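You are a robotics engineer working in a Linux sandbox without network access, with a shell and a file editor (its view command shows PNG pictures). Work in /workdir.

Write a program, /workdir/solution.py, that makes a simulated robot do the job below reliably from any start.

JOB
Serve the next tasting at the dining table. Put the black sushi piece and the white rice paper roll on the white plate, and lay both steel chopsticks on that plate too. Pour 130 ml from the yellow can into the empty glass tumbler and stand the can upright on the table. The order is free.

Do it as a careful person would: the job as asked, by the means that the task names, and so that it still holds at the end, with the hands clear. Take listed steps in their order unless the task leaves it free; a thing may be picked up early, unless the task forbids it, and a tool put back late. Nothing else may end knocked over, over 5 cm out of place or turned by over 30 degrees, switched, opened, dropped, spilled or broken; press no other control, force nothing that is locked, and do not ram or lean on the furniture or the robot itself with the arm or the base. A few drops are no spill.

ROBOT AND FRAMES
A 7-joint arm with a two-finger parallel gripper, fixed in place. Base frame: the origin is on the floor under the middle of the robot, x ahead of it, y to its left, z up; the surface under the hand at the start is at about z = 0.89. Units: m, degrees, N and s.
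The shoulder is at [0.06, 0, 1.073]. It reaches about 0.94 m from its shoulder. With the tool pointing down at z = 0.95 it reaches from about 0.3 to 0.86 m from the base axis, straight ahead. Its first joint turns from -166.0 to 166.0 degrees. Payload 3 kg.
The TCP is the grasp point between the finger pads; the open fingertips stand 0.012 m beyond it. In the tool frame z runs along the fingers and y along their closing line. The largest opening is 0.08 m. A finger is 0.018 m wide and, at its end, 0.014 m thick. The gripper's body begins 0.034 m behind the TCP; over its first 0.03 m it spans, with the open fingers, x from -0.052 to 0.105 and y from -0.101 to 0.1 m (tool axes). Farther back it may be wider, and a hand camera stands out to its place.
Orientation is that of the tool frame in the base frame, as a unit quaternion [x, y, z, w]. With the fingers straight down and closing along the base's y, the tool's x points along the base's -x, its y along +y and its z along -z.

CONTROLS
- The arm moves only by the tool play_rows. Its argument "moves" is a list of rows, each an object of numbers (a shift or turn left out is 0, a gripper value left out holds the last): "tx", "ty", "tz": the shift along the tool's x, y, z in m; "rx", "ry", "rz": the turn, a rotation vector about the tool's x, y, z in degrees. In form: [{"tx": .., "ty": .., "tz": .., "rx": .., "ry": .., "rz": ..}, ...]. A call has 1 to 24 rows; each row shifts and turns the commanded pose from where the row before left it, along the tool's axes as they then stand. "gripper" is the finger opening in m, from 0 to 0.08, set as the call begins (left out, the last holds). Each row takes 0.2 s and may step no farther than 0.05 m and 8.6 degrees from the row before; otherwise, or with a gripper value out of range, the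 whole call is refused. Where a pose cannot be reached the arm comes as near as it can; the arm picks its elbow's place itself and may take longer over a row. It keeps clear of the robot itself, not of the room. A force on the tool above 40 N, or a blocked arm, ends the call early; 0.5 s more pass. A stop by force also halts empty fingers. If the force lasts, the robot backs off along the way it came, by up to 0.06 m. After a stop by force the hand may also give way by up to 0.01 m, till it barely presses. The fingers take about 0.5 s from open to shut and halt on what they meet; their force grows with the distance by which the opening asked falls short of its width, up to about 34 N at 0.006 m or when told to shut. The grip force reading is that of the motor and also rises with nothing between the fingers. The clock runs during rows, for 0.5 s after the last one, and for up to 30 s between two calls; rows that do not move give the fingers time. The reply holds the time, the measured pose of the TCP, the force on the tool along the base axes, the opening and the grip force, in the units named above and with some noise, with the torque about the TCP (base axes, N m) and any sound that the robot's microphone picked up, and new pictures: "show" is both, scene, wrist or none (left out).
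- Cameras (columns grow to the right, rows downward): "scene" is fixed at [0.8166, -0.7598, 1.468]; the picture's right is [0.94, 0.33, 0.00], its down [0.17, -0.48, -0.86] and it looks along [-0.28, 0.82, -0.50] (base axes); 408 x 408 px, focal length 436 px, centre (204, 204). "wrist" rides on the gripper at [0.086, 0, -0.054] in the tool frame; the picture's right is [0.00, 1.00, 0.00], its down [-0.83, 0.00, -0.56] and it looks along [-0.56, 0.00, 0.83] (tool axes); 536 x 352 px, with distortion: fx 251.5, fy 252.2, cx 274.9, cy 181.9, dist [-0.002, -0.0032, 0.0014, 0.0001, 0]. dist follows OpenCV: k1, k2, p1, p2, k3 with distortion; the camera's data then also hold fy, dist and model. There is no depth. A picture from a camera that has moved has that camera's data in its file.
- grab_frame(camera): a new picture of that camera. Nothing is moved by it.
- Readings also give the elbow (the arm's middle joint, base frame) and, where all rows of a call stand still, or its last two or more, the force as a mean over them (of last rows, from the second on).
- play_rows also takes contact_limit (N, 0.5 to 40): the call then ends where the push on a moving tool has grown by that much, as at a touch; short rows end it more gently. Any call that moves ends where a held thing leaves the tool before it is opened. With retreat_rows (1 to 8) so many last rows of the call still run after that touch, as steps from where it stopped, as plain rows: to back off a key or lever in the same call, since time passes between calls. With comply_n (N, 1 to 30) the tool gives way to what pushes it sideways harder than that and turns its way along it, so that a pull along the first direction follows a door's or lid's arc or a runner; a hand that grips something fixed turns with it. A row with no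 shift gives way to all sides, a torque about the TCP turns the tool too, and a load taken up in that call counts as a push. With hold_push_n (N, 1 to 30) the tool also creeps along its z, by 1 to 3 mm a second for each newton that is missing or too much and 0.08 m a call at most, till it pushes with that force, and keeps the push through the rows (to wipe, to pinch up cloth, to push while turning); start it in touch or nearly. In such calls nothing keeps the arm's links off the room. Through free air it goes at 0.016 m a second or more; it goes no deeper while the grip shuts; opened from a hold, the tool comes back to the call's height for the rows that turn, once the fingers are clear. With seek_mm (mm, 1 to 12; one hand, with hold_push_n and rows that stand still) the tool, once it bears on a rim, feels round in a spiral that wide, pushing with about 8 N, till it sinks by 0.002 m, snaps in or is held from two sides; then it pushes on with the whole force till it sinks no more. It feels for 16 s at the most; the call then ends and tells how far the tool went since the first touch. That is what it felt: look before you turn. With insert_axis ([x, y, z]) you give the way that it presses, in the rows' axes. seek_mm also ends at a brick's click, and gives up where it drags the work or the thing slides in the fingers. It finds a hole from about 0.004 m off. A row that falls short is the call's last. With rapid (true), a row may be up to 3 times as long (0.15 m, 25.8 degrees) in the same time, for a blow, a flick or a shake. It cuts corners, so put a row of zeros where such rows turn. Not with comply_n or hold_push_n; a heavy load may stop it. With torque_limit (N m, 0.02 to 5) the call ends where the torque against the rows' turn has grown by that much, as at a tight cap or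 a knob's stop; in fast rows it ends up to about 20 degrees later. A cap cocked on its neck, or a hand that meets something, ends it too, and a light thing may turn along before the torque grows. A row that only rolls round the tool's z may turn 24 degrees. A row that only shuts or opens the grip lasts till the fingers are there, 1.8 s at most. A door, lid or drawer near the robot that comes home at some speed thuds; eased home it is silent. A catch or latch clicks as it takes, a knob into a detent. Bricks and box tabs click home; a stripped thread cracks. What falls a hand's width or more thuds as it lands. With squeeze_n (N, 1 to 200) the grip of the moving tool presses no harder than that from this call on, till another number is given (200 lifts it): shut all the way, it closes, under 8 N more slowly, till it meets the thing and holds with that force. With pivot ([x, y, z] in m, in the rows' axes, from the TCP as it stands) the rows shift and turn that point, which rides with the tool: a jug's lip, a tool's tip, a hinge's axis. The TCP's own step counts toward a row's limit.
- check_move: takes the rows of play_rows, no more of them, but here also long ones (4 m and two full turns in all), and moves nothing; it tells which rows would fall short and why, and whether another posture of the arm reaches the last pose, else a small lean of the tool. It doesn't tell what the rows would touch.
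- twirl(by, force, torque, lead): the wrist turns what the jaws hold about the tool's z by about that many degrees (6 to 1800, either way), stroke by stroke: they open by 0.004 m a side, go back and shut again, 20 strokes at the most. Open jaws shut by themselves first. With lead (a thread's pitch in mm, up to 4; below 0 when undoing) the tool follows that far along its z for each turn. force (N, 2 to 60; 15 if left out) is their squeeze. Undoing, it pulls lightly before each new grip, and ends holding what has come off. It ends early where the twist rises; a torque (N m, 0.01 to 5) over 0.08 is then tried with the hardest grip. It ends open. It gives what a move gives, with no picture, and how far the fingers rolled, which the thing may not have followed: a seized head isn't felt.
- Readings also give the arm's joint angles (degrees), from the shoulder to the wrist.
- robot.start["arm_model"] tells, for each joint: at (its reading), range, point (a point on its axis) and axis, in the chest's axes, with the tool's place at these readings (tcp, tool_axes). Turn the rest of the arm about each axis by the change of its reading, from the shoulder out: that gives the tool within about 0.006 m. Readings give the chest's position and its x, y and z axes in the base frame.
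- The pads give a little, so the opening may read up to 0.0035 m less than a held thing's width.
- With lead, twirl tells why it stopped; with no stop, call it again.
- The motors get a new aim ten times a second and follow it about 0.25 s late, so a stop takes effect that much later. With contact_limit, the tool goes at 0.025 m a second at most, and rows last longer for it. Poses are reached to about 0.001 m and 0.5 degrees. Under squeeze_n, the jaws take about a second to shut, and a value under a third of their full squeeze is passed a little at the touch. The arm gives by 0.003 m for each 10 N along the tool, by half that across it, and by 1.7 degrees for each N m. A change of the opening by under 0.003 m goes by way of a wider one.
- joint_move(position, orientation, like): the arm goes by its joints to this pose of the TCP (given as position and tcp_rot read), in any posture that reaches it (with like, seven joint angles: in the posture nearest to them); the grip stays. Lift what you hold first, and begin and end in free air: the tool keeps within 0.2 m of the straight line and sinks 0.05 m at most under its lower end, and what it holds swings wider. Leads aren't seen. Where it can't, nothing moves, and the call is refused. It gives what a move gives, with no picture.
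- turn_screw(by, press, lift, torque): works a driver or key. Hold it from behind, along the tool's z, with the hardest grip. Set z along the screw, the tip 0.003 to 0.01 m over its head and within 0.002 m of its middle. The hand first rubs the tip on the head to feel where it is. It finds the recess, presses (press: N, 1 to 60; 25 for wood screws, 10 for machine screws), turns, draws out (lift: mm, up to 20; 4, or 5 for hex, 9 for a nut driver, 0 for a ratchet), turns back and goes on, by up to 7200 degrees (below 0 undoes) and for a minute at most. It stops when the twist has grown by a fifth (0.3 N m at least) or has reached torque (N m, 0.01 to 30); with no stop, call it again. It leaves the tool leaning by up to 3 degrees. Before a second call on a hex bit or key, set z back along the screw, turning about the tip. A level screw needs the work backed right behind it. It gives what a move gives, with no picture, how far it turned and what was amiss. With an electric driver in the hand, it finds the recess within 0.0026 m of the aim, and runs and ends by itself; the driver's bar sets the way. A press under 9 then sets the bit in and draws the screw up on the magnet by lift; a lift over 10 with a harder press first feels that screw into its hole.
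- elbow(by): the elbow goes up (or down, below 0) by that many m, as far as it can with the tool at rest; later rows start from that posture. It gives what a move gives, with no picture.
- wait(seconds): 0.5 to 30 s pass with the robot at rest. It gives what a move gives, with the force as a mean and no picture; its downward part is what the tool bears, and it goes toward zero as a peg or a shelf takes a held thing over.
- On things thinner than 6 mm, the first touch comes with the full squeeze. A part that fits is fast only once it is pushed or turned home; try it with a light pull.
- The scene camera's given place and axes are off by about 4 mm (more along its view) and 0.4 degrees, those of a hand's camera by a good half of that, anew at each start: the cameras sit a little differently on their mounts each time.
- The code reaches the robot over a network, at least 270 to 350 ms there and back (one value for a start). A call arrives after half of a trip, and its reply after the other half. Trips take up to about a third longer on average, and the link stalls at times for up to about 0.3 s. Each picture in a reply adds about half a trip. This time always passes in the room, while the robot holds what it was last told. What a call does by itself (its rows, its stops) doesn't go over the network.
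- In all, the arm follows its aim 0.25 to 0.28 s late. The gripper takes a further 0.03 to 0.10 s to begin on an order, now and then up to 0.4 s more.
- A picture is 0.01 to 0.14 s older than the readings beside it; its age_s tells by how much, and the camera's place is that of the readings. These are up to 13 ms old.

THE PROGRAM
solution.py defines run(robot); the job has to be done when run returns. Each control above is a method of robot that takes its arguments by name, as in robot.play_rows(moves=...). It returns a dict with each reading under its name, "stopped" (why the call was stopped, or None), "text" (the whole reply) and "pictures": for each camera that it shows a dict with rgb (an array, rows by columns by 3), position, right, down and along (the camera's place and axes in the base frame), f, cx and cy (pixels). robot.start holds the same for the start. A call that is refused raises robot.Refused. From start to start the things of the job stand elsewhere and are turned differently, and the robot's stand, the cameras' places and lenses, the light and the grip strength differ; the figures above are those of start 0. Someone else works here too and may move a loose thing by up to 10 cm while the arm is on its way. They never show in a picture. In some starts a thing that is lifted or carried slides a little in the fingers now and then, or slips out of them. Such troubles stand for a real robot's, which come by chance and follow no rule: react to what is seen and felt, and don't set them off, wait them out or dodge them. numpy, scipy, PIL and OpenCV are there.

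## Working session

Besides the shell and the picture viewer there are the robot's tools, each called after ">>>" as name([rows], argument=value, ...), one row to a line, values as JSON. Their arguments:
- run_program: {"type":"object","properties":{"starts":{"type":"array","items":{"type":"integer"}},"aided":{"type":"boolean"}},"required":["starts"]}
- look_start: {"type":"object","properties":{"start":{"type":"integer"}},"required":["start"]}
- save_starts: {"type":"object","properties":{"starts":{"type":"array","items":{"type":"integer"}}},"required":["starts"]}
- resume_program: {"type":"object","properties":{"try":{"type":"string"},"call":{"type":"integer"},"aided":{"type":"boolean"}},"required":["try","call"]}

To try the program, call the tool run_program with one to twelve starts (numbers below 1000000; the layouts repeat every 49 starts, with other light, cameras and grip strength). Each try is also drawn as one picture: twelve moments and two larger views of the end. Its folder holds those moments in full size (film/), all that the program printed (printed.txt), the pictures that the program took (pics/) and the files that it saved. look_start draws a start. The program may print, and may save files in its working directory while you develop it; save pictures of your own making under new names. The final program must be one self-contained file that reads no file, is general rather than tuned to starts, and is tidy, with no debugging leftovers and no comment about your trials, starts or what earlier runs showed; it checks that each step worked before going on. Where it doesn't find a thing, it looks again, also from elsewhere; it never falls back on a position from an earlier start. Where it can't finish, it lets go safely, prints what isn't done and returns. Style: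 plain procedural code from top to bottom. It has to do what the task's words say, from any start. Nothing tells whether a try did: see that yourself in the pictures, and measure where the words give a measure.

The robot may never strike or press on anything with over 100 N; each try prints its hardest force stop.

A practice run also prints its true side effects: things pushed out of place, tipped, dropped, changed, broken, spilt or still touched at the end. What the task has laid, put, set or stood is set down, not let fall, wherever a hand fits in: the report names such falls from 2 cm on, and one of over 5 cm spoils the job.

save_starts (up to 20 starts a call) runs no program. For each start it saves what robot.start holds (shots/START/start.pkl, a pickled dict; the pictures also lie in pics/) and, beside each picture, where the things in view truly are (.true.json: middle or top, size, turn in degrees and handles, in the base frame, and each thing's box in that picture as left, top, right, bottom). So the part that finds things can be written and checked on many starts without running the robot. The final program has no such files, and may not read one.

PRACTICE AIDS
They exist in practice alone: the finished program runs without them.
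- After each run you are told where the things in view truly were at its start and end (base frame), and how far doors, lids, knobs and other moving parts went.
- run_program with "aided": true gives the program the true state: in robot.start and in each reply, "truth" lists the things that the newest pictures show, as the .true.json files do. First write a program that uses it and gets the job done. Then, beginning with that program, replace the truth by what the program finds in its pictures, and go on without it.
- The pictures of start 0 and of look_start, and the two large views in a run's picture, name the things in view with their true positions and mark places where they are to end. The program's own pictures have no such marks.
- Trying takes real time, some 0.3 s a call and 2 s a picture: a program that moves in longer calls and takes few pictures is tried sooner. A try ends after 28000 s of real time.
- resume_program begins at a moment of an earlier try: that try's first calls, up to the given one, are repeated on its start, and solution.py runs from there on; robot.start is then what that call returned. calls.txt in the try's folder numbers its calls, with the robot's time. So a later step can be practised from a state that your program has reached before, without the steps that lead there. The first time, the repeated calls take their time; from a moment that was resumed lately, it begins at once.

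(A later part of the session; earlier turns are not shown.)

>>> run_program(starts=[72,58,51,57,60,67,75,83], aided=true)

```text
start 72: the program ran to its end; ended at 1285 s after 313 calls; force stops 0; side effects: none; picture: runs/031_start72/film.png
truly, at the start (base frame, m): steel chopstick middle [0.64, -0.024, 0.893], turned 45.0 degrees; side plate middle [0.478, 0.054, 0.9], turned 142.0 degrees; steel chopstick middle [0.634, -0.133, 0.893], turned -123.0 degrees; sushi piece middle [0.763, 0.15, 0.958]; rice paper roll middle [0.865, 0.275, 0.966]; sparkling water can middle [0.441, 0.564, 0.95], turned -147.0 degrees; tumbler middle [0.236, 0.397, 0.936], turned -25.0 degrees
truly, at the end (base frame, m): steel chopstick middle [0.447, 0.049, 0.913], turned 97.0 degrees; side plate middle [0.478, 0.054, 0.9], turned 142.0 degrees; steel chopstick middle [0.422, 0.04, 0.913], turned -83.0 degrees; sushi piece middle [0.494, 0.105, 0.91]; rice paper roll middle [0.5, 0.028, 0.918]; sparkling water can middle [0.288, 0.524, 0.95], turned 153.0 degrees; tumbler middle [0.236, 0.397, 0.936], turned -25.0 degrees; pickled cabbage bit middle [0.618, 0.268, 0.95], turned -45.0 degrees; dessert takeaway box left flap middle [0.92, 0.037, 0.98], turned to 88.0 degrees (shut 0.0, open 100.0)
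truly, parts that move: ring pull turns from 0 (shut) to 80 (open) degrees: 16 at the start, 15.9 to 16 on the way, 15.9 at the end; dessert takeaway box left flap turns from 0 (shut) to 100 (open) degrees: 88 at the start, 88 to 88 on the way, 88 at the end; dessert takeaway box front flap turns from 0 (shut) to 100 (open) degrees: 100 at the start, 100 to 100 on the way, 100 at the end; dessert takeaway box back flap turns from 0 (shut) to 100 (open) degrees: 86 at the start, 86 to 86 on the way, 86 at the end; lasagne takeaway box front flap turns from 0 (shut) to 100 (open) degrees: 84 at the start, 84 to 84 on the way, 84 at the end; lasagne takeaway box left flap turns from 0 (shut) to 100 (open) degrees: 90 at the start, 90 to 90 on the way, 90 at the end
Poured 128 ml by weight.

start 58: the program ran to its end; ended at 1098 s after 325 calls; force stops 0; side effects: none; picture: runs/031_start58/film.png
truly, at the start (base frame, m): steel chopstick middle [0.632, -0.149, 0.893], turned -111.0 degrees; side plate middle [0.462, 0.149, 0.9], turned -41.0 degrees; steel chopstick middle [0.922, -0.196, 0.893], turned -57.0 degrees; sushi piece middle [0.763, 0.15, 0.958]; rice paper roll middle [0.865, 0.275, 0.966]; sparkling water can middle [0.427, 0.58, 0.95], turned 102.0 degrees; tumbler middle [0.165, 0.269, 0.936], turned 160.0 degrees
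truly, at the end (base frame, m): steel chopstick middle [0.397, 0.135, 0.913], turned -87.0 degrees; side plate middle [0.462, 0.149, 0.9], turned -41.0 degrees; steel chopstick middle [0.429, 0.143, 0.913], turned -84.0 degrees; sushi piece middle [0.478, 0.203, 0.911]; rice paper roll middle [0.486, 0.126, 0.918]; sparkling water can middle [0.302, 0.294, 0.95], turned -11.0 degrees; tumbler middle [0.165, 0.269, 0.936], turned 160.0 degrees; pickled cabbage bit middle [0.665, 0.212, 0.949], turned -45.0 degrees; pickled cabbage bit middle [0.685, 0.206, 0.948], turned -45.0 degrees; pickled cabbage bit middle [0.618, 0.268, 0.95], turned -45.0 degrees; bamboo serving board middle [0.773, 0.302, 0.917], turned -40.0 degrees; dessert takeaway box left flap middle [0.92, 0.037, 0.98], turned to 88.0 degrees (shut 0.0, open 100.0); courgette lasagne middle [0.703, 0.422, 0.963]
truly, parts that move: ring pull turns from 0 (shut) to 80 (open) degrees: 16 at the start, 15.9 to 16 on the way, 15.9 at the end; dessert takeaway box left flap turns from 0 (shut) to 100 (open) degrees: 88 at the start, 88 to 88 on the way, 88 at the end; dessert takeaway box front flap turns from 0 (shut) to 100 (open) degrees: 100 at the start, 100 to 100 on the way, 100 at the end; dessert takeaway box back flap turns from 0 (shut) to 100 (open) degrees: 86 at the start, 86 to 86 on the way, 86 at the end; dessert takeaway box right flap turns from 0 (shut) to 100 (open) degrees: 104 at the start, 104 to 104 on the way, 104 at the end; lasagne takeaway box front flap turns from 0 (shut) to 100 (open) degrees: 84 at the start, 84 to 84 on the way, 84 at the end; lasagne takeaway box left flap turns from 0 (shut) to 100 (open) degrees: 90 at the start, 90 to 90 on the way, 90 at the end; lasagne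 takeaway box right flap turns from 0 (shut) to 100 (open) degrees: 100 at the start, 100 to 100 on the way, 100 at the end
Trouble: the fingers did not get hold of the chopstick.
Poured 128 ml by weight.

start 51: the program ran to its end; ended at 1160 s after 333 calls; force stops 0; side effects: none; picture: runs/031_start51/film.png
truly, at the start (base frame, m): steel chopstick middle [0.301, -0.453, 0.893], turned -89.0 degrees; side plate middle [0.363, -0.165, 0.9], turned -115.0 degrees; steel chopstick middle [0.345, -0.679, 0.893], turned -57.0 degrees; sushi piece middle [0.645, -0.384, 0.958]; rice paper roll middle [0.805, -0.368, 0.966]; sparkling water can middle [0.83, 0.035, 0.95], turned -164.0 degrees; tumbler middle [0.324, 0.064, 0.936], turned -18.0 degrees
truly, at the end (base frame, m): steel chopstick middle [0.394, -0.158, 0.913], turned -74.0 degrees; side plate middle [0.363, -0.165, 0.9], turned -115.0 degrees; steel chopstick middle [0.416, -0.15, 0.913], turned -74.0 degrees; sushi piece middle [0.356, -0.22, 0.91]; rice paper roll middle [0.334, -0.146, 0.918]; sparkling water can middle [0.385, 0.203, 0.95], turned 81.0 degrees; tumbler middle [0.324, 0.064, 0.936], turned -18.0 degrees; pickled cabbage bit middle [0.626, -0.198, 0.95], turned -90.0 degrees
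truly, parts that move: ring pull turns from 0 (shut) to 80 (open) degrees: 16 at the start, 15.9 to 16 on the way, 15.9 at the end; dessert takeaway box left flap turns from 0 (shut) to 100 (open) degrees: 88 at the start, 88 to 88 on the way, 88 at the end; dessert takeaway box front flap turns from 0 (shut) to 100 (open) degrees: 100 at the start, 100 to 100 on the way, 100 at the end; dessert takeaway box right flap turns from 0 (shut) to 100 (open) degrees: 104 at the start, 104 to 104 on the way, 104 at the end; dessert takeaway box back flap turns from 0 (shut) to 100 (open) degrees: 86 at the start, 86 to 86 on the way, 86 at the end; lasagne takeaway box front flap turns from 0 (shut) to 100 (open) degrees: 84 at the start, 84 to 84 on the way, 84 at the end; lasagne takeaway box left flap turns from 0 (shut) to 100 (open) degrees: 90 at the start, 90 to 90 on the way, 90 at the end
Trouble: the fingers did not get hold of the chopstick.
Poured 128 ml by weight.

start 57: the program ran to its end; ended at 1570 s after 409 calls; force stops 0; side effects: none; picture: runs/031_start57/film.png
truly, at the start (base frame, m): steel chopstick middle [0.585, -0.099, 0.893], turned -113.0 degrees; side plate middle [0.427, 0.195, 0.9], turned -49.0 degrees; steel chopstick middle [0.806, -0.179, 0.893], turned 120.0 degrees; sushi piece middle [0.727, 0.185, 0.958]; rice paper roll middle [0.829, 0.31, 0.966]; sparkling water can middle [0.583, 0.622, 0.95], turned 94.0 degrees; tumbler middle [0.249, 0.256, 0.936], turned 31.0 degrees; pickled cabbage bit middle [0.582, 0.303, 0.95], turned -45.0 degrees; pickled cabbage bit middle [0.63, 0.247, 0.949], turned -45.0 degrees
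truly, at the end (base frame, m): steel chopstick middle [0.406, 0.255, 0.928], turned 25.0 degrees; side plate middle [0.427, 0.195, 0.9], turned -49.0 degrees; steel chopstick middle [0.413, 0.224, 0.913], turned -152.0 degrees; sushi piece middle [0.482, 0.202, 0.91]; rice paper roll middle [0.416, 0.162, 0.918]; sparkling water can middle [0.155, 0.366, 0.95], turned 142.0 degrees; tumbler middle [0.249, 0.256, 0.936], turned 31.0 degrees; pickled cabbage bit middle [0.63, 0.247, 0.949], turned -45.0 degrees; pickled cabbage bit middle [0.582, 0.303, 0.95], turned -45.0 degrees; pickled cabbage bit middle [0.649, 0.241, 0.948], turned -45.0 degrees; pickled cabbage bit middle [0.8, 0.257, 0.951], turned -45.0 degrees; bamboo serving board middle [0.738, 0.337, 0.917], turned -41.0 degrees; courgette lasagne middle [0.668, 0.457, 0.963]; teaspoon middle [0.421, 0.463, 0.897], turned 51.0 degrees; brown paper liner middle [0.689, 0.453, 0.945]; dessert takeaway box left flap middle [0.885, 0.072, 0.98], turned to 88.0 degrees (shut 0.0, open 100.0)
truly, parts that move: ring pull turns from 0 (shut) to 80 (open) degrees: 16 at the start, 15.9 to 16 on the way, 15.9 at the end; dessert takeaway box left flap turns from 0 (shut) to 100 (open) degrees: 88 at the start, 88 to 88 on the way, 88 at the end; dessert takeaway box front flap turns from 0 (shut) to 100 (open) degrees: 100 at the start, 100 to 100 on the way, 100 at the end; dessert takeaway box back flap turns from 0 (shut) to 100 (open) degrees: 86 at the start, 86 to 86 on the way, 86 at the end; dessert takeaway box right flap turns from 0 (shut) to 100 (open) degrees: 104 at the start, 104 to 104 on the way, 104 at the end; lasagne takeaway box front flap turns from 0 (shut) to 100 (open) degrees: 84 at the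 start, 84 to 84 on the way, 84 at the end; lasagne takeaway box left flap turns from 0 (shut) to 100 (open) degrees: 90 at the start, 90 to 90 on the way, 90 at the end
Trouble: the chopstick was not found.
Poured 133 ml by weight.

start 60: the program ran to its end; ended at 3053 s after 778 calls; force stops 0; side effects: none; picture: runs/031_start60/film.png
truly, at the start (base frame, m): steel chopstick middle [0.766, -0.091, 0.893], turned 33.0 degrees; side plate middle [0.477, 0.095, 0.9], turned 74.0 degrees; steel chopstick middle [0.624, 0.001, 0.893], turned -141.0 degrees; sushi piece middle [0.763, 0.22, 0.958]; rice paper roll middle [0.865, 0.345, 0.966]; sparkling water can middle [0.586, 0.637, 0.95], turned -162.0 degrees; tumbler middle [0.255, 0.242, 0.936], turned 180.0 degrees
truly, at the end (base frame, m): steel chopstick middle [0.55, 0.046, 0.913], turned 101.0 degrees; side plate middle [0.582, 0.049, 0.9], turned 63.0 degrees; steel chopstick middle [0.626, -0.001, 0.893], turned -141.0 degrees; sushi piece middle [0.593, 0.099, 0.91]; rice paper roll middle [0.61, 0.029, 0.918]; sparkling water can middle [0.376, 0.217, 0.95], turned -22.0 degrees; tumbler middle [0.255, 0.242, 0.936], turned 180.0 degrees; pickled cabbage bit middle [0.665, 0.282, 0.949], turned -45.0 degrees; pickled cabbage bit middle [0.618, 0.338, 0.95], turned -45.0 degrees; pickled cabbage bit middle [0.836, 0.293, 0.951], turned -45.0 degrees; dessert takeaway box left flap middle [0.92, 0.107, 0.98], turned to 88.0 degrees (shut 0.0, open 100.0); bamboo serving board middle [0.773, 0.372, 0.917], turned -41.0 degrees; dessert takeaway box front flap middle [0.945, -0.001, 0.982], turned to 100.0 degrees (shut 0.0, open 100.0); chocolate cookie sandwich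 middle [0.925, 0.278, 0.965]; courgette lasagne middle [0.703, 0.493, 0.963]; brown paper liner middle [0.724, 0.489, 0.945]
truly, parts that move: ring pull turns from 0 (shut) to 80 (open) degrees: 16 at the start, 15.9 to 16 on the way, 15.9 at the end; dessert takeaway box left flap turns from 0 (shut) to 100 (open) degrees: 88 at the start, 88 to 88 on the way, 88 at the end; dessert takeaway box front flap turns from 0 (shut) to 100 (open) degrees: 100 at the start, 100 to 100 on the way, 100 at the end; dessert takeaway box back flap turns from 0 (shut) to 100 (open) degrees: 86 at the start, 86 to 86 on the way, 86 at the end; lasagne takeaway box left flap turns from 0 (shut) to 100 (open) degrees: 90 at the start, 90 to 90 on the way, 90 at the end; lasagne takeaway box front flap turns from 0 (shut) to 100 (open) degrees: 84 at the start, 84 to 84 on the way, 84 at the end; dessert takeaway box right flap turns from 0 (shut) to 100 (open) degrees: 104 at the start, 104 to 104 on the way, 104 at the end
Trouble: the fingers did not get hold of the chopstick.
Trouble: the chopstick was not found.
Trouble: the chopstick may have been moved.
Trouble: the hand met something on its way to the chopstick.
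Trouble: the hand met something on its way to the chopstick.
Trouble: the chopstick was not found.
Trouble: the chopstick was not found.
Trouble: the chopstick was not found.
Trouble: the chopstick may have been moved.
Trouble: the chopstick was not found.
Not done: putting chopstick 1 on the plate (the chopstick was not found).
Poured 129 ml by weight.

start 67: the program ran to its end; ended at 1184 s after 335 calls; force stops 0; side effects: none; picture: runs/031_start67/film.png
truly, at the start (base frame, m): steel chopstick middle [0.535, 0.079, 0.893], turned 19.0 degrees; side plate middle [0.296, 0.319, 0.9], turned -95.0 degrees; steel chopstick middle [0.641, 0.01, 0.893], turned 19.0 degrees; sushi piece middle [0.586, 0.397, 0.958]; rice paper roll middle [0.688, 0.522, 0.966]; sparkling water can middle [0.202, 0.819, 0.95], turned -128.0 degrees; tumbler middle [0.022, 0.491, 0.936], turned 111.0 degrees; pickled cabbage bit middle [0.441, 0.515, 0.95], turned -45.0 degrees; pickled cabbage bit middle [0.489, 0.459, 0.949], turned -45.0 degrees
truly, at the end (base frame, m): steel chopstick middle [0.317, 0.342, 0.913], turned -39.0 degrees; side plate middle [0.296, 0.315, 0.9], turned -98.0 degrees; steel chopstick middle [0.335, 0.358, 0.913], turned -38.0 degrees; sushi piece middle [0.321, 0.27, 0.91]; rice paper roll middle [0.262, 0.312, 0.918]; sparkling water can middle [0.149, 0.569, 0.95], turned 91.0 degrees; tumbler middle [0.022, 0.491, 0.936], turned 111.0 degrees; pickled cabbage bit middle [0.489, 0.459, 0.949], turned -45.0 degrees; pickled cabbage bit middle [0.441, 0.515, 0.95], turned -45.0 degrees; bamboo serving board middle [0.596, 0.549, 0.917], turned -40.0 degrees; courgette lasagne middle [0.526, 0.67, 0.963];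 teaspoon middle [0.279, 0.675, 0.897], turned 51.0 degrees; brown paper liner middle [0.547, 0.665, 0.945]; dessert takeaway box left flap middle [0.743, 0.284, 0.98], turned to 88.0 degrees (shut 0.0, open 100.0)
truly, parts that move: ring pull turns from 0 (shut) to 80 (open) degrees: 16 at the start, 15.9 to 16 on the way, 15.9 at the end; dessert takeaway box left flap turns from 0 (shut) to 100 (open) degrees: 88 at the start, 88 to 88 on the way, 88 at the end; dessert takeaway box front flap turns from 0 (shut) to 100 (open) degrees: 100 at the start, 100 to 100 on the way, 100 at the end; dessert takeaway box back flap turns from 0 (shut) to 100 (open) degrees: 86 at the start, 86 to 86 on the way, 86 at the end; dessert takeaway box right flap turns from 0 (shut) to 100 (open) degrees: 104 at the start, 104 to 104 on the way, 104 at the end; lasagne takeaway box front flap turns from 0 (shut) to 100 (open) degrees: 84 at the start, 84 to 84 on the way, 84 at the end; lasagne takeaway box left flap turns from 0 (shut) to 100 (open) degrees: 90 at the start, 90 to 90 on the way, 90 at the end; lasagne takeaway box right flap turns from 0 (shut) to 100 (open) degrees: 100 at the start, 100 to 100 on the way, 100 at the end
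Trouble: the fingers did not get hold of the chopstick.
Poured 132 ml by weight.

start 75: the program ran to its end; ended at 1084 s after 303 calls; force stops 0; side effects: none; picture: runs/031_start75/film.png
truly, at the start (base frame, m): steel chopstick middle [0.34, -0.295, 0.893], turned 47.0 degrees; side plate middle [0.404, -0.01, 0.9], turned -163.0 degrees; steel chopstick middle [0.408, -0.49, 0.893], turned 171.0 degrees; sushi piece middle [0.645, -0.334, 0.958]; rice paper roll middle [0.805, -0.318, 0.966]; sparkling water can middle [0.763, 0.095, 0.95], turned -86.0 degrees; tumbler middle [0.556, 0.188, 0.936], turned 174.0 degrees; pickled cabbage bit middle [0.626, -0.148, 0.95], turned -90.0 degrees
truly, at the end (base frame, m): steel chopstick middle [0.446, 0.029, 0.913], turned 131.0 degrees; side plate middle [0.404, -0.012, 0.9], turned -164.0 degrees; steel chopstick middle [0.428, 0.009, 0.913], turned -48.0 degrees; sushi piece middle [0.421, -0.063, 0.91]; rice paper roll middle [0.37, -0.008, 0.918]; sparkling water can middle [0.454, 0.289, 0.95], turned 106.0 degrees; tumbler middle [0.556, 0.188, 0.936], turned 174.0 degrees; pickled cabbage bit middle [0.626, -0.148, 0.95], turned -90.0 degrees; ring pull middle [0.451, 0.298, 1.012], turned to 14.9 degrees (shut 0.0, open 80.0); teaspoon middle [0.625, 0.08, 0.897], turned 6.0 degrees; pickled cabbage bit middle [0.62, -0.221, 0.949], turned -90.0 degrees; pickled cabbage bit middle [0.629, -0.239, 0.948], turned -90.0 degrees; courgette lasagne middle [0.796, -0.099, 0.963]; steel fork middle [0.824, -0.028, 0.955], turned -11.0 degrees; brown paper liner middle [0.807, -0.116, 0.945]; bamboo serving board middle [0.76, -0.233, 0.917], turned -85.0 degrees
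truly, parts that move: ring pull turns from 0 (shut) to 80 (open) degrees: 16 at the start, 14.9 to 16 on the way, 14.9 at the end; dessert takeaway box left flap turns from 0 (shut) to 100 (open) degrees: 88 at the start, 88 to 88 on the way, 88 at the end; dessert takeaway box front flap turns from 0 (shut) to 100 (open) degrees: 100 at the start, 100 to 100 on the way, 100 at the end; dessert takeaway box back flap turns from 0 (shut) to 100 (open) degrees: 86 at the start, 86 to 86 on the way, 86 at the end; dessert takeaway box right flap turns from 0 (shut) to 100 (open) degrees: 104 at the start, 104 to 104 on the way, 104 at the end; lasagne takeaway box front flap turns from 0 (shut) to 100 (open) degrees: 84 at the start, 84 to 84 on the way, 84 at the end; lasagne takeaway box left flap turns from 0 (shut) to 100 (open) degrees: 90 at the start, 90 to 90 on the way, 90 at the end; lasagne takeaway box back flap turns from 0 (shut) to 100 (open) degrees: 62 at the start, 62 to 62 on the way, 62 at the end
Poured 130 ml by weight.

start 83: the program ran to its end; ended at 1219 s after 356 calls; force stops 0; side effects: none; picture: runs/031_start83/film.png
truly, at the start (base frame, m): steel chopstick middle [0.549, -0.103, 0.893], turned -149.0 degrees; side plate middle [0.389, 0.011, 0.9], turned -143.0 degrees; steel chopstick middle [0.792, -0.195, 0.893], turned -127.0 degrees; sushi piece middle [0.692, 0.15, 0.958]; rice paper roll middle [0.794, 0.275, 0.966]; sparkling water can middle [0.348, 0.523, 0.95], turned 37.0 degrees; tumbler middle [0.219, 0.516, 0.936], turned -47.0 degrees; ring pull middle [0.355, 0.529, 1.012], turned to 16.0 degrees (shut 0.0, open 80.0)
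truly, at the end (base frame, m): steel chopstick middle [0.419, 0.014, 0.913], turned -88.0 degrees; side plate middle [0.389, 0.011, 0.9], turned -143.0 degrees; steel chopstick middle [0.446, 0.013, 0.913], turned -88.0 degrees; sushi piece middle [0.368, -0.042, 0.91]; rice paper roll middle [0.363, 0.036, 0.918]; sparkling water can middle [0.117, 0.451, 0.95], turned -147.0 degrees; tumbler middle [0.219, 0.516, 0.936], turned -47.0 degrees; pickled cabbage bit middle [0.547, 0.267, 0.95], turned -45.0 degrees
truly, parts that move: ring pull turns from 0 (shut) to 80 (open) degrees: 16 at the start, 15.9 to 16 on the way, 15.9 at the end; dessert takeaway box left flap turns from 0 (shut) to 100 (open) degrees: 88 at the start, 88 to 88 on the way, 88 at the end; dessert takeaway box front flap turns from 0 (shut) to 100 (open) degrees: 100 at the start, 100 to 100 on the way, 100 at the end; dessert takeaway box right flap turns from 0 (shut) to 100 (open) degrees: 104 at the start, 104 to 104 on the way, 104 at the end; dessert takeaway box back flap turns from 0 (shut) to 100 (open) degrees: 86 at the start, 86 to 86 on the way, 86 at the end; lasagne takeaway box front flap turns from 0 (shut) to 100 (open) degrees: 84 at the start, 84 to 84 on the way, 84 at the end; lasagne takeaway box left flap turns from 0 (shut) to 100 (open) degrees: 90 at the start, 90 to 90 on the way, 90 at the end
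Trouble: the chopstick was not found.
Poured 132 ml by weight.
```

```bash
cd /workdir; grep -v "^ *[0-9.]*    see_" runs/031_start60/log.txt | cut -c1-170 | head -70
```

```text
  38.3 learn_table -> None [0.4024 0.1809 1.1158] 0.0801 
  75.9 locate plate -> plate [0.4774 0.0952] yaw 0 sc 0.71 [0.5609 0.1723 1.1152] 0.0801 
  75.9 choose_layout -> 102.85487858410895 [0.5609 0.1723 1.1152] 0.0801 
  82.6 locate chopstick 1 -> chopstick 1 [0.6242 0.0017] yaw 39 sc 0.80 [0.5433 0.0501 1.1193] 0.0801 
  82.6 serving_grasps 713 ([0.624, 0.002, 0.904], 90, 39, 0.0)
  98.9 is_unmoved chopstick 1 [0.6242 0.0017] yaw 39 sc 0.80 -> True [0.6242 0.0026 0.9679] 0.0801 
 118.5 lower_to_touch 0.902 0.02 2 -> None [0.6258 0.0015 0.9137] 0.0304 
 129.0 TROUBLE in pick the fingers did not get hold of the chopstick [0.6264 0.0013 0.9166] 0.03
 152.4 locate plate -> plate [0.5804 0.0466] yaw 0 sc 0.70 [0.4787 0.0947 1.1165] 0.0799 
 376.4 TROUBLE in locate the chopstick was not found [0.7413 0.4234 1.12  ] 0.0799
 400.8 locate plate -> plate [0.5805 0.047 ] yaw 0 sc 0.70 [0.6724 0.1116 1.1159] 0.0799 
 536.1 locate chopstick 1 -> chopstick 1 [0.5987 0.5376] yaw 50 sc 0.51 [0.5237 0.4491 1.1203] 0.0799 
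 536.1 serving_grasps 472 ([0.564, 0.525, 0.904], 90, -21, 19.31)
 554.7 is_unmoved chopstick 1 [0.5987 0.5376] yaw 50 sc 0.51 -> False [0.5655 0.5265 0.9682] 0.0799 
 554.7 TROUBLE in pick the chopstick may have been moved [0.5655 0.5265 0.9682] 0.0799
 571.8 locate plate -> plate [0.5803 0.0469] yaw 0 sc 0.71 [ 0.6456 -0.0451  1.1162] 0.0799 
 784.5 locate chopstick 1 -> chopstick 1 [0.5993 0.5382] yaw 50 sc 0.52 [0.526  0.4525 1.1202] 0.0799 
 784.5 serving_grasps 470 ([0.565, 0.526, 0.905], 80, 159, 19.39)
 802.6 TROUBLE in pick the hand met something on its way to the chopstick [0.5571 0.5223 0.9588] 0.0799
 814.2 locate plate -> plate [0.5805 0.0467] yaw 0 sc 0.69 [0.6531 0.1331 1.1159] 0.0799 
 982.0 locate chopstick 1 -> chopstick 1 [0.5989 0.5381] yaw 50 sc 0.51 [0.5238 0.4498 1.1195] 0.0799 
 982.0 serving_grasps 472 ([0.565, 0.526, 0.904], 90, -21, 19.31)
1005.9 TROUBLE in pick the hand met something on its way to the chopstick [0.5649 0.5256 0.9571] 0.0799
1016.5 locate plate -> plate [0.5804 0.0468] yaw 0 sc 0.71 [ 0.6456 -0.0457  1.1156] 0.0799 
1024.5 locate chopstick 2 -> chopstick 2 [ 0.7642 -0.0945] yaw 31 sc 0.61 [0.7751 0.0038 1.12  ] 0.0799 
1024.5 serving_grasps 629 ([0.764, -0.094, 0.904], 90, 39, 0.0)
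1039.7 is_unmoved chopstick 2 [ 0.7642 -0.0945] yaw 31 sc 0.61 -> True [ 0.7632 -0.0934  0.9698] 0.0799 
1060.2 lower_to_touch 0.902 0.02 2 -> None [ 0.7643 -0.0943  0.9022] 0.0294 
1065.9 pick chopstick 2 [ 0.7642 -0.0945] yaw 31 sc 0.61 <629> -> None [ 0.7644 -0.0954  0.9202] 0.0036 10.4
1082.2 carry <2> -> 0 [0.549  0.0395 0.9439] 0.0036 
1082.2 is_unmoved plate [0.5804 0.0468] yaw 0 sc 0.71 -> True [0.549  0.0395 0.9439] 0.0036 
1088.9 lower_to_touch 0.9223 0.016 1.5 -> None [0.5494 0.0394 0.9223] 0.0036 
1104.2 locate chopstick 2 -> chopstick 2 [0.5523 0.0384] yaw 103 sc 0.68 [0.5883 0.1224 1.1196] 0.0801 
1104.2 serve chopstick 2 -> None [0.5883 0.1224 1.1196] 0.0801 
1117.4 locate plate -> plate [0.5804 0.0468] yaw 0 sc 0.69 [ 0.6829 -0.001   1.116 ] 0.0801 
1126.2 locate sushi -> sushi [0.7616 0.2217] yaw 100 sc 1.12 [0.737  0.295  1.1239] 0.0801 
1126.2 serving_grasps 36 ([0.762, 0.222, 0.962], 90, -98, 0.0)
1136.1 is_unmoved sushi [0.7616 0.2217] yaw 100 sc 1.12 -> True [0.7616 0.2223 1.026 ] 0.0801 
1152.1 pick sushi [0.7616 0.2217] yaw 100 sc 1.12 <36> -> None [0.7618 0.222  0.9799] 0.0205 5.5
1168.0 carry <2> -> 0 [0.5892 0.0987 0.9481] 0.0205 
1168.0 is_unmoved plate [0.5804 0.0468] yaw 0 sc 0.69 -> True [0.5892 0.0987 0.9481] 0.0205 
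1175.9 lower_to_touch 0.9149000000000002 0.016 1.5 -> None [0.5898 0.0998 0.9131] 0.0207 
1191.2 locate sushi -> sushi [0.5918 0.1007] yaw 100 sc 1.16 [0.6487 0.1505 1.1236] 0.0796 
1191.2 serve sushi -> None [0.6487 0.1505 1.1236] 0.0796 
1200.1 locate plate -> plate [0.5825 0.0491] yaw 0 sc 0.69 [ 0.6672 -0.0254  1.1154] 0.0796 
1209.2 locate roll -> roll [0.8645 0.3438] yaw 35 sc 1.28 [0.8149 0.305  1.1228] 0.0796 
1209.2 serving_grasps 27 ([0.855, 0.337, 0.97], 65, 192, 1.82)
1217.1 is_unmoved roll [0.8645 0.3438] yaw 35 sc 1.28 -> True [0.8335 0.3203 1.0275] 0.0796 
1234.3 pick roll [0.8645 0.3438] yaw 35 sc 1.28 <27> -> None [0.8542 0.3384 0.9886] 0.0451 5.1
1259.4 carry <2> -> 0 [0.6097 0.0397 0.9766] 0.0451 
1259.4 is_unmoved plate [0.5825 0.0491] yaw 0 sc 0.69 -> True [0.6097 0.0397 0.9766] 0.0451 
1267.8 lower_to_touch 0.9241 0.016 1.5 -> None [0.6095 0.0401 0.9231] 0.045 
1282.3 locate roll -> roll [0.6122 0.0278] yaw 100 sc 0.88 [0.6839 0.0514 1.1234] 0.0802 
1282.3 serve roll -> None [0.6839 0.0514 1.1234] 0.0802 
1292.6 locate tumbler -> tumbler [0.2545 0.2412] yaw 0 sc 0.57 [0.3284 0.1811 1.1153] 0.0802 
1292.6 possible_pours -> <70> [0.3284 0.1811 1.1153] 0.0802 
1304.0 locate can -> can [0.587  0.6373] yaw 0 sc 0.35 open 18 [0.4774 0.6574 1.1106] 0.0802 
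1304.0 can_grasps 67 ([0.583, 0.634, 0.986], 45, 173, 0.32)
1310.2 is_unmoved can [0.587  0.6373] yaw 0 sc 0.35 open 18 -> True [0.5497 0.6028 1.032 ] 0.0802 
1335.6 pick can [0.5833 0.6329 1.0035] w 0.063 F 26.2 hole -26 rel -0.0 [-22.  -0.  29.]
1371.1 carry <17> <17> -> 0 [0.3559 0.199  1.0054] 0.063 
1371.1    slide n145 0 [0. 0. 0.] [-21.  -1.  29.] true tilt 1 0.063
1371.1 check_tumbler -> True [0.3559 0.199  1.0054] 0.063 
1469.5 weigh (90,) -2.393 0.0 tilt 0.0
1473.9 tilt_dry {'offset': -30, 'toward': np.float64(156.1360229021692), 'foot': 0.02, 'cost': np.float64( 48 -> None [0.3093 0.2211 1.0367] 0.063 
1473.9    slide n147 0 [0. 0. 0.] [-22.  -0.  28.] true tilt 48 0.063
1473.9 check_tumbler -> True [0.3093 0.2211 1.0367] 0.063 
1486.8    slide n149 -6 [ 2.  0. -0.] [-22.   0.  29.] true tilt 63 0.063
1500.3 weigh (8,) -2.31 8.5 tilt 63.0
1502.8    slide n150 0 [0. 0. 0.] [-21.   0.  29.] true tilt 67 0.063
```

View /workdir/runs/031_start60/film.png

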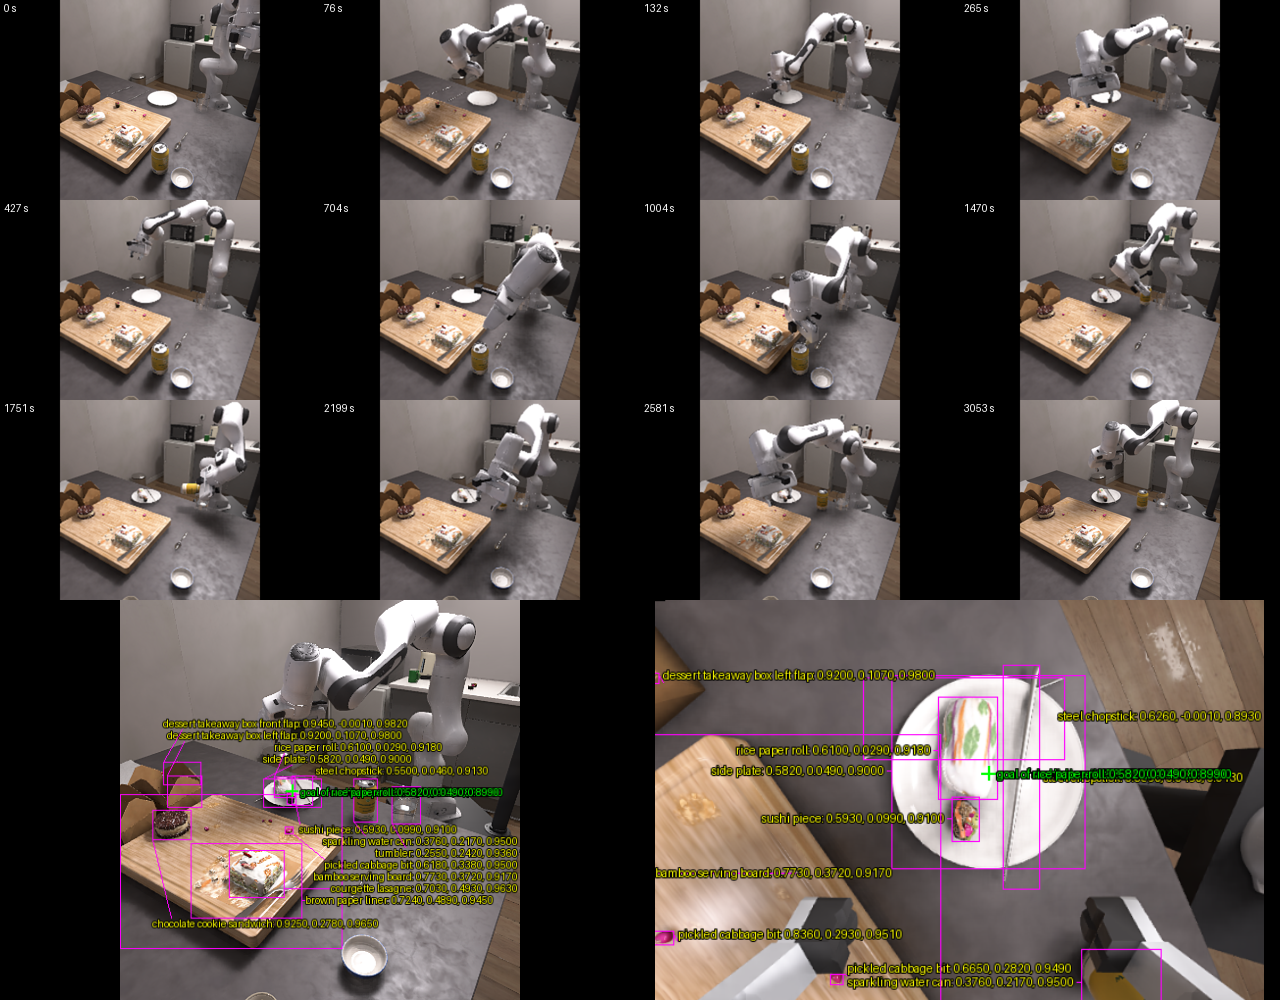

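View /workdir/runs/031_start57/film.png

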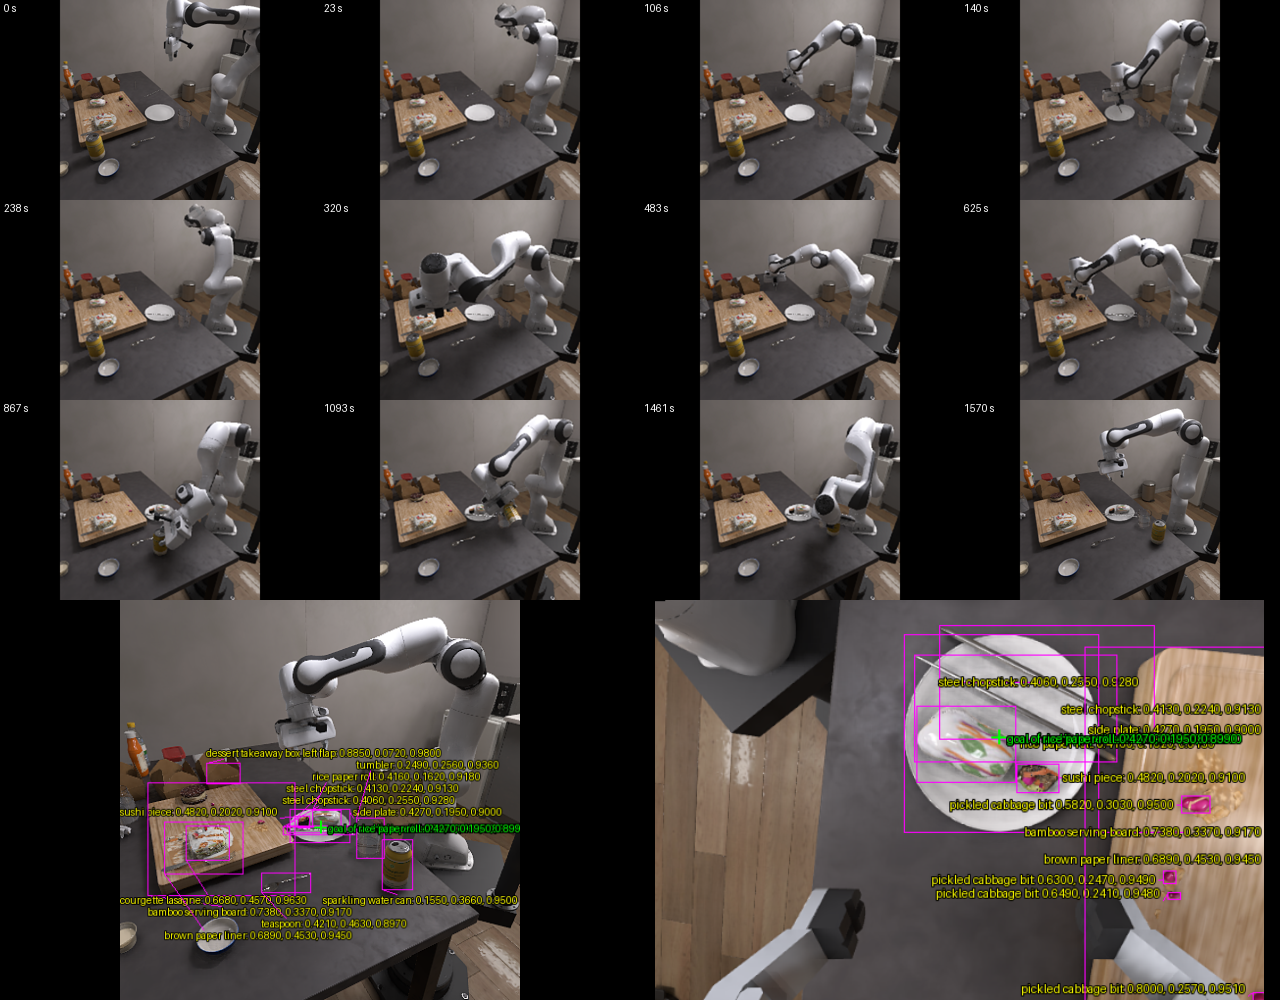

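```bash
cd /workdir && sed -n 8,62p runs/031_start57/log.txt | cut -c1-150; echo; grep -n "" runs/031_start83/log.txt | sed -n 10,75p | cut -c1-150
```

```text
  35.2    see_roll [8v n10] roll [0.8258 0.3079] yaw 40 sc 0.98
  35.2 learn_table -> None [0.3753 0.2944 1.1157] 0.0799 
  72.2    see_plate [2v n12] plate [0.4276 0.1955] yaw 0 sc 0.73
  72.2 locate plate -> plate [0.4276 0.1955] yaw 0 sc 0.73 [0.5276 0.2481 1.1158] 0.0799 
  72.2 choose_layout -> 27.985749157025868 [0.5276 0.2481 1.1158] 0.0799 
  78.8    see_chopstick [2v n14] chopstick [ 0.5894 -0.0886] yaw 66 sc 0.79
  78.8 locate chopstick 1 -> chopstick 1 [ 0.5894 -0.0886] yaw 66 sc 0.79 [ 0.621  -0.1798  1.1194] 0.0799 
  78.8 serving_grasps 726 ([0.589, -0.089, 0.904], 90, -104, 0.0)
  94.1    see_chopstick [1v n15] chopstick [ 0.5879 -0.0902] yaw 66 sc 0.69
  94.1    see_chopstick [1v n15] chopstick [ 0.5819 -0.1037] yaw 66 sc 0.69
  94.1 is_unmoved chopstick 1 [ 0.5894 -0.0886] yaw 66 sc 0.79 -> True [ 0.5906 -0.0895  0.9684] 0.0799 
 115.4 lower_to_touch 0.902 0.02 2 -> None [ 0.5892 -0.0882  0.9021] 0.0306 
 121.7 pick chopstick 1 [ 0.5894 -0.0886] yaw 66 sc 0.79 <726> -> None [ 0.589  -0.0876  0.9211] 0.0037 14.3
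 147.2 carry <2> -> 0 [0.4005 0.2452 0.9775] 0.0037 
 147.2    see_plate [1v n16] plate [0.4301 0.1962] yaw 0 sc 0.38
 147.2    see_plate [1v n16] plate [0.4301 0.1962] yaw 0 sc 0.38
 147.2 is_unmoved plate [0.4276 0.1955] yaw 0 sc 0.73 -> True [0.4005 0.2452 0.9775] 0.0037 
 152.8 lower_to_touch 0.9221 0.016 1.5 -> None [0.3998 0.2452 0.936 ] 0.0037 
 167.3    see_chopstick [2v n18] chopstick [0.4414 0.2667] yaw 26 sc 0.41
 167.3    see_chopstick [1v n18] chopstick [0.4441 0.2678] yaw 26 sc 0.46
 167.3    see_chopstick [1v n18] chopstick [0.3934 0.2447] yaw 30 sc 0.48
 193.8    see_chopstick [2v n20] chopstick [0.4397 0.267 ] yaw 26 sc 0.48
 193.8    see_chopstick [1v n20] chopstick [0.4069 0.2514] yaw 30 sc 0.52
 193.8    see_chopstick [1v n20] chopstick [0.4025 0.2488] yaw 26 sc 0.56
 216.0    see_chopstick [2v n22] chopstick [0.4428 0.2677] yaw 26 sc 0.48
 216.0    see_chopstick [1v n22] chopstick [0.4085 0.2518] yaw 26 sc 0.54
 216.0    see_chopstick [1v n22] chopstick [0.4442 0.2679] yaw 26 sc 0.44
 257.4    see_chopstick [9v n31] chopstick [0.6189 0.5545] yaw 49 sc 0.35
 274.0    see_chopstick [2v n33] chopstick [0.5429 0.4431] yaw 50 sc 0.34
 274.0    see_chopstick [1v n33] chopstick [0.5829 0.526 ] yaw 50 sc 0.61
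 274.0    see_chopstick [1v n33] chopstick [0.5441 0.4437] yaw 50 sc 0.35
 299.3    see_chopstick [2v n35] chopstick [0.4478 0.5017] yaw 54 sc 0.37
 299.3    see_chopstick [1v n35] chopstick [0.5529 0.4839] yaw 50 sc 0.50
 299.3    see_chopstick [1v n35] chopstick [0.4479 0.5016] yaw 54 sc 0.36
 325.0    see_chopstick [2v n37] chopstick [0.5334 0.454 ] yaw 50 sc 0.43
 325.0    see_chopstick [1v n37] chopstick [0.5393 0.4613] yaw 50 sc 0.87
 325.0    see_chopstick [1v n37] chopstick [0.4392 0.4927] yaw 57 sc 0.34
 325.0    see_chopstick [9v n37] chopstick [0.8032 0.5722] yaw 140 sc 0.32
 357.3    see_chopstick [2v n39] chopstick [0.673  0.6193] yaw 18 sc 0.13
 357.3    see_chopstick [1v n39] chopstick [0.6737 0.6205] yaw 18 sc 0.13
 357.3    see_chopstick [1v n39] chopstick [0.6729 0.6188] yaw 18 sc 0.14
 357.3 TROUBLE in locate the chopstick was not found [0.7461 0.4974 1.12  ] 0.0796
 383.3    see_plate [2v n41] plate [0.4277 0.1956] yaw 0 sc 0.72
 383.3 locate plate -> plate [0.4277 0.1956] yaw 0 sc 0.72 [0.4605 0.3033 1.1162] 0.0796 
 390.1    see_chopstick [2v n43] chopstick [0.4428 0.268 ] yaw 26 sc 0.41
 390.1    see_chopstick [1v n43] chopstick [0.3965 0.2457] yaw 26 sc 0.45
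 390.1    see_chopstick [1v n43] chopstick [0.4084 0.2535] yaw 30 sc 0.50
 416.2    see_chopstick [2v n45] chopstick [0.4083 0.2518] yaw 26 sc 0.46
 416.2 locate chopstick 1 -> chopstick 1 [0.4083 0.2518] yaw 26 sc 0.46 [0.3179 0.2682 1.1198] 0.0796 
 416.2 serve chopstick 1 -> None [0.3179 0.2682 1.1198] 0.0796 
 429.5    see_plate [2v n47] plate [0.4278 0.1957] yaw 0 sc 0.71
 429.5 locate plate -> plate [0.4278 0.1957] yaw 0 sc 0.71 [0.4605 0.3038 1.1155] 0.0796 
 438.7    see_chopstick [2v n49] chopstick [ 0.8076 -0.1808] yaw 120 sc 0.83
 438.7 locate chopstick 2 -> chopstick 2 [ 0.8076 -0.1808] yaw 120 sc 0.83 [ 0.761  -0.2603  1.1193] 0.0796 
 438.7 serving_grasps 490 ([0.808, -0.181, 0.904], 90, 134, 0.0)

10:  71.5    see_plate [2v n12] plate [0.3882 0.0124] yaw 0 sc 0.73
11:  71.5 locate plate -> plate [0.3882 0.0124] yaw 0 sc 0.73 [ 0.4874 -0.0401  1.1157] 0.0799 
12:  71.5 choose_layout -> 272.14950612259423 [ 0.4874 -0.0401  1.1157] 0.0799 
13:  80.9    see_chopstick [2v n14] chopstick [ 0.7915 -0.1931] yaw 53 sc 0.76
14:  80.9 locate chopstick 1 -> chopstick 1 [ 0.7915 -0.1931] yaw 53 sc 0.76 [ 0.7915 -0.0991  1.1201] 0.0799 
15:  80.9 serving_grasps 590 ([0.792, -0.193, 0.904], 90, 67, 0.0)
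16:  95.9    see_chopstick [1v n15] chopstick [ 0.7916 -0.1956] yaw 50 sc 0.51
17:  95.9    see_chopstick [1v n15] chopstick [ 0.762  -0.2309] yaw 51 sc 0.52
18:  95.9 is_unmoved chopstick 1 [ 0.7915 -0.1931] yaw 53 sc 0.76 -> True [ 0.7917 -0.1939  0.9694] 0.0799 
19: 116.7 lower_to_touch 0.902 0.02 2 -> None [ 0.7918 -0.1941  0.9025] 0.03 
20: 122.4 pick chopstick 1 [ 0.7915 -0.1931] yaw 53 sc 0.76 <590> -> None [ 0.7919 -0.1939  0.9203] 0.0037 12.9
21: 145.4 carry <2> -> 0 [0.4455 0.0139 0.9435] 0.0037 
22: 145.4    see_plate [1v n16] plate [0.3891 0.0176] yaw 0 sc 0.23
23: 145.4    see_plate [1v n16] plate [0.3891 0.0177] yaw 0 sc 0.24
24: 145.4 is_unmoved plate [0.3882 0.0124] yaw 0 sc 0.73 -> True [0.4455 0.0139 0.9435] 0.0037 
25: 152.1 lower_to_touch 0.9225 0.016 1.5 -> None [0.4458 0.0125 0.9219] 0.0037 
26: 166.9    see_chopstick [2v n18] chopstick [ 0.525  -0.0998] yaw 32 sc 0.63
27: 166.9    see_chopstick [1v n18] chopstick [ 0.5351 -0.0912] yaw 31 sc 0.66
28: 166.9    see_chopstick [1v n18] chopstick [ 0.5212 -0.1025] yaw 31 sc 0.63
29: 190.0    see_chopstick [2v n20] chopstick [ 0.4429 -0.0175] yaw 90 sc 0.39
30: 190.0    see_chopstick [1v n20] chopstick [0.4399 0.0059] yaw 92 sc 0.46
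31: 190.0    see_chopstick [1v n20] chopstick [ 0.4441 -0.0163] yaw 90 sc 0.48
32: 214.5    see_chopstick [2v n22] chopstick [0.4478 0.0137] yaw 90 sc 0.52
33: 214.5    see_chopstick [1v n22] chopstick [0.4479 0.0108] yaw 90 sc 0.51
34: 214.5    see_chopstick [1v n22] chopstick [ 0.5411 -0.0894] yaw 31 sc 0.81
35: 255.1    see_chopstick [9v n31] chopstick [0.5835 0.5194] yaw 49 sc 0.36
36: 271.4    see_chopstick [2v n33] chopstick [0.5398 0.4831] yaw 50 sc 0.36
37: 271.4    see_chopstick [1v n33] chopstick [0.5399 0.4833] yaw 50 sc 0.68
38: 271.4    see_chopstick [1v n33] chopstick [0.5065 0.4083] yaw 50 sc 0.38
39: 296.1    see_chopstick [2v n35] chopstick [0.4052 0.4592] yaw 54 sc 0.35
40: 296.1    see_chopstick [1v n35] chopstick [0.4047 0.4623] yaw 55 sc 0.38
41: 296.1    see_chopstick [1v n35] chopstick [0.5293 0.4636] yaw 50 sc 0.56
42: 321.3    see_chopstick [2v n37] chopstick [0.5534 0.4862] yaw 50 sc 0.41
43: 321.3    see_chopstick [1v n37] chopstick [0.5534 0.4861] yaw 50 sc 0.84
44: 321.3    see_chopstick [1v n37] chopstick [0.3973 0.4516] yaw 55 sc 0.34
45: 321.3    see_chopstick [9v n37] chopstick [0.3884 0.4379] yaw 54 sc 0.34
46: 350.4    see_chopstick [2v n39] chopstick [0.4035 0.4529] yaw 51 sc 0.36
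47: 350.4    see_chopstick [1v n39] chopstick [0.408  0.4586] yaw 51 sc 0.37
48: 350.4    see_chopstick [1v n39] chopstick [0.3976 0.4514] yaw 55 sc 0.37
49: 350.4 TROUBLE in locate the chopstick was not found [0.3127 0.4947 1.1197] 0.0798
50: 374.5    see_plate [2v n41] plate [0.388 0.012] yaw 0 sc 0.69
51: 374.5 locate plate -> plate [0.388 0.012] yaw 0 sc 0.69 [0.5012 0.017  1.1158] 0.0798 
52: 379.7    see_chopstick [2v n43] chopstick [0.4472 0.014 ] yaw 90 sc 0.52
53: 379.7 locate chopstick 1 -> chopstick 1 [0.4472 0.014 ] yaw 90 sc 0.52 [ 0.4481 -0.0776  1.1196] 0.0798 
54: 379.7 serve chopstick 1 -> None [ 0.4481 -0.0776  1.1196] 0.0798 
55: 392.3    see_plate [2v n45] plate [0.388  0.0123] yaw 0 sc 0.68
56: 392.3 locate plate -> plate [0.388  0.0123] yaw 0 sc 0.68 [0.5006 0.0161 1.1158] 0.0798 
57: 398.4    see_chopstick [2v n47] chopstick [ 0.5491 -0.1015] yaw 31 sc 0.81
58: 398.4 locate chopstick 2 -> chopstick 2 [ 0.5491 -0.1015] yaw 31 sc 0.81 [ 0.6034 -0.1787  1.1194] 0.0798 
59: 398.4 serving_grasps 623 ([0.549, -0.101, 0.904], 90, 43, 0.04)
60: 414.0    see_chopstick [1v n48] chopstick [ 0.5521 -0.0994] yaw 31 sc 0.75
61: 414.0    see_chopstick [1v n48] chopstick [ 0.5684 -0.0895] yaw 31 sc 0.75
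62: 414.0 is_unmoved chopstick 2 [ 0.5491 -0.1015] yaw 31 sc 0.81 -> True [ 0.5494 -0.1015  0.9681] 0.0798 
63: 436.2 lower_to_touch 0.902 0.02 2 -> None [ 0.5483 -0.1004  0.9023] 0.034 
64: 442.0 pick chopstick 2 [ 0.5491 -0.1015] yaw 31 sc 0.81 <623> -> None [ 0.5492 -0.1007  0.9194] 0.0037 13.1
65: 452.9 carry <2> -> 0 [0.4199 0.0134 0.9465] 0.0035 
66: 452.9    see_plate [1v n49] plate [0.3889 0.0162] yaw 0 sc 0.26
67: 452.9    see_plate [1v n49] plate [0.3889 0.0162] yaw 0 sc 0.26
68: 452.9 is_unmoved plate [0.388  0.0123] yaw 0 sc 0.68 -> True [0.4199 0.0134 0.9465] 0.0035 
69: 460.1 lower_to_touch 0.9223 0.016 1.5 -> None [0.4195 0.0137 0.9227] 0.0035 
70: 474.9    see_chopstick [2v n51] chopstick [0.4202 0.0152] yaw 92 sc 0.58
71: 474.9 locate chopstick 2 -> chopstick 2 [0.4202 0.0152] yaw 92 sc 0.58 [0.5079 0.0403 1.1201] 0.0801 
72: 474.9 serve chopstick 2 -> None [0.5079 0.0403 1.1201] 0.0801 
73: 487.0    see_plate [2v n53] plate [0.388  0.0125] yaw 0 sc 0.68
74: 487.0 locate plate -> plate [0.388  0.0125] yaw 0 sc 0.68 [ 0.4214 -0.0951  1.1162] 0.0801 
75: 494.8    see_sushi [2v n55] sushi [0.6897 0.1529] yaw 90 sc 1.21
```

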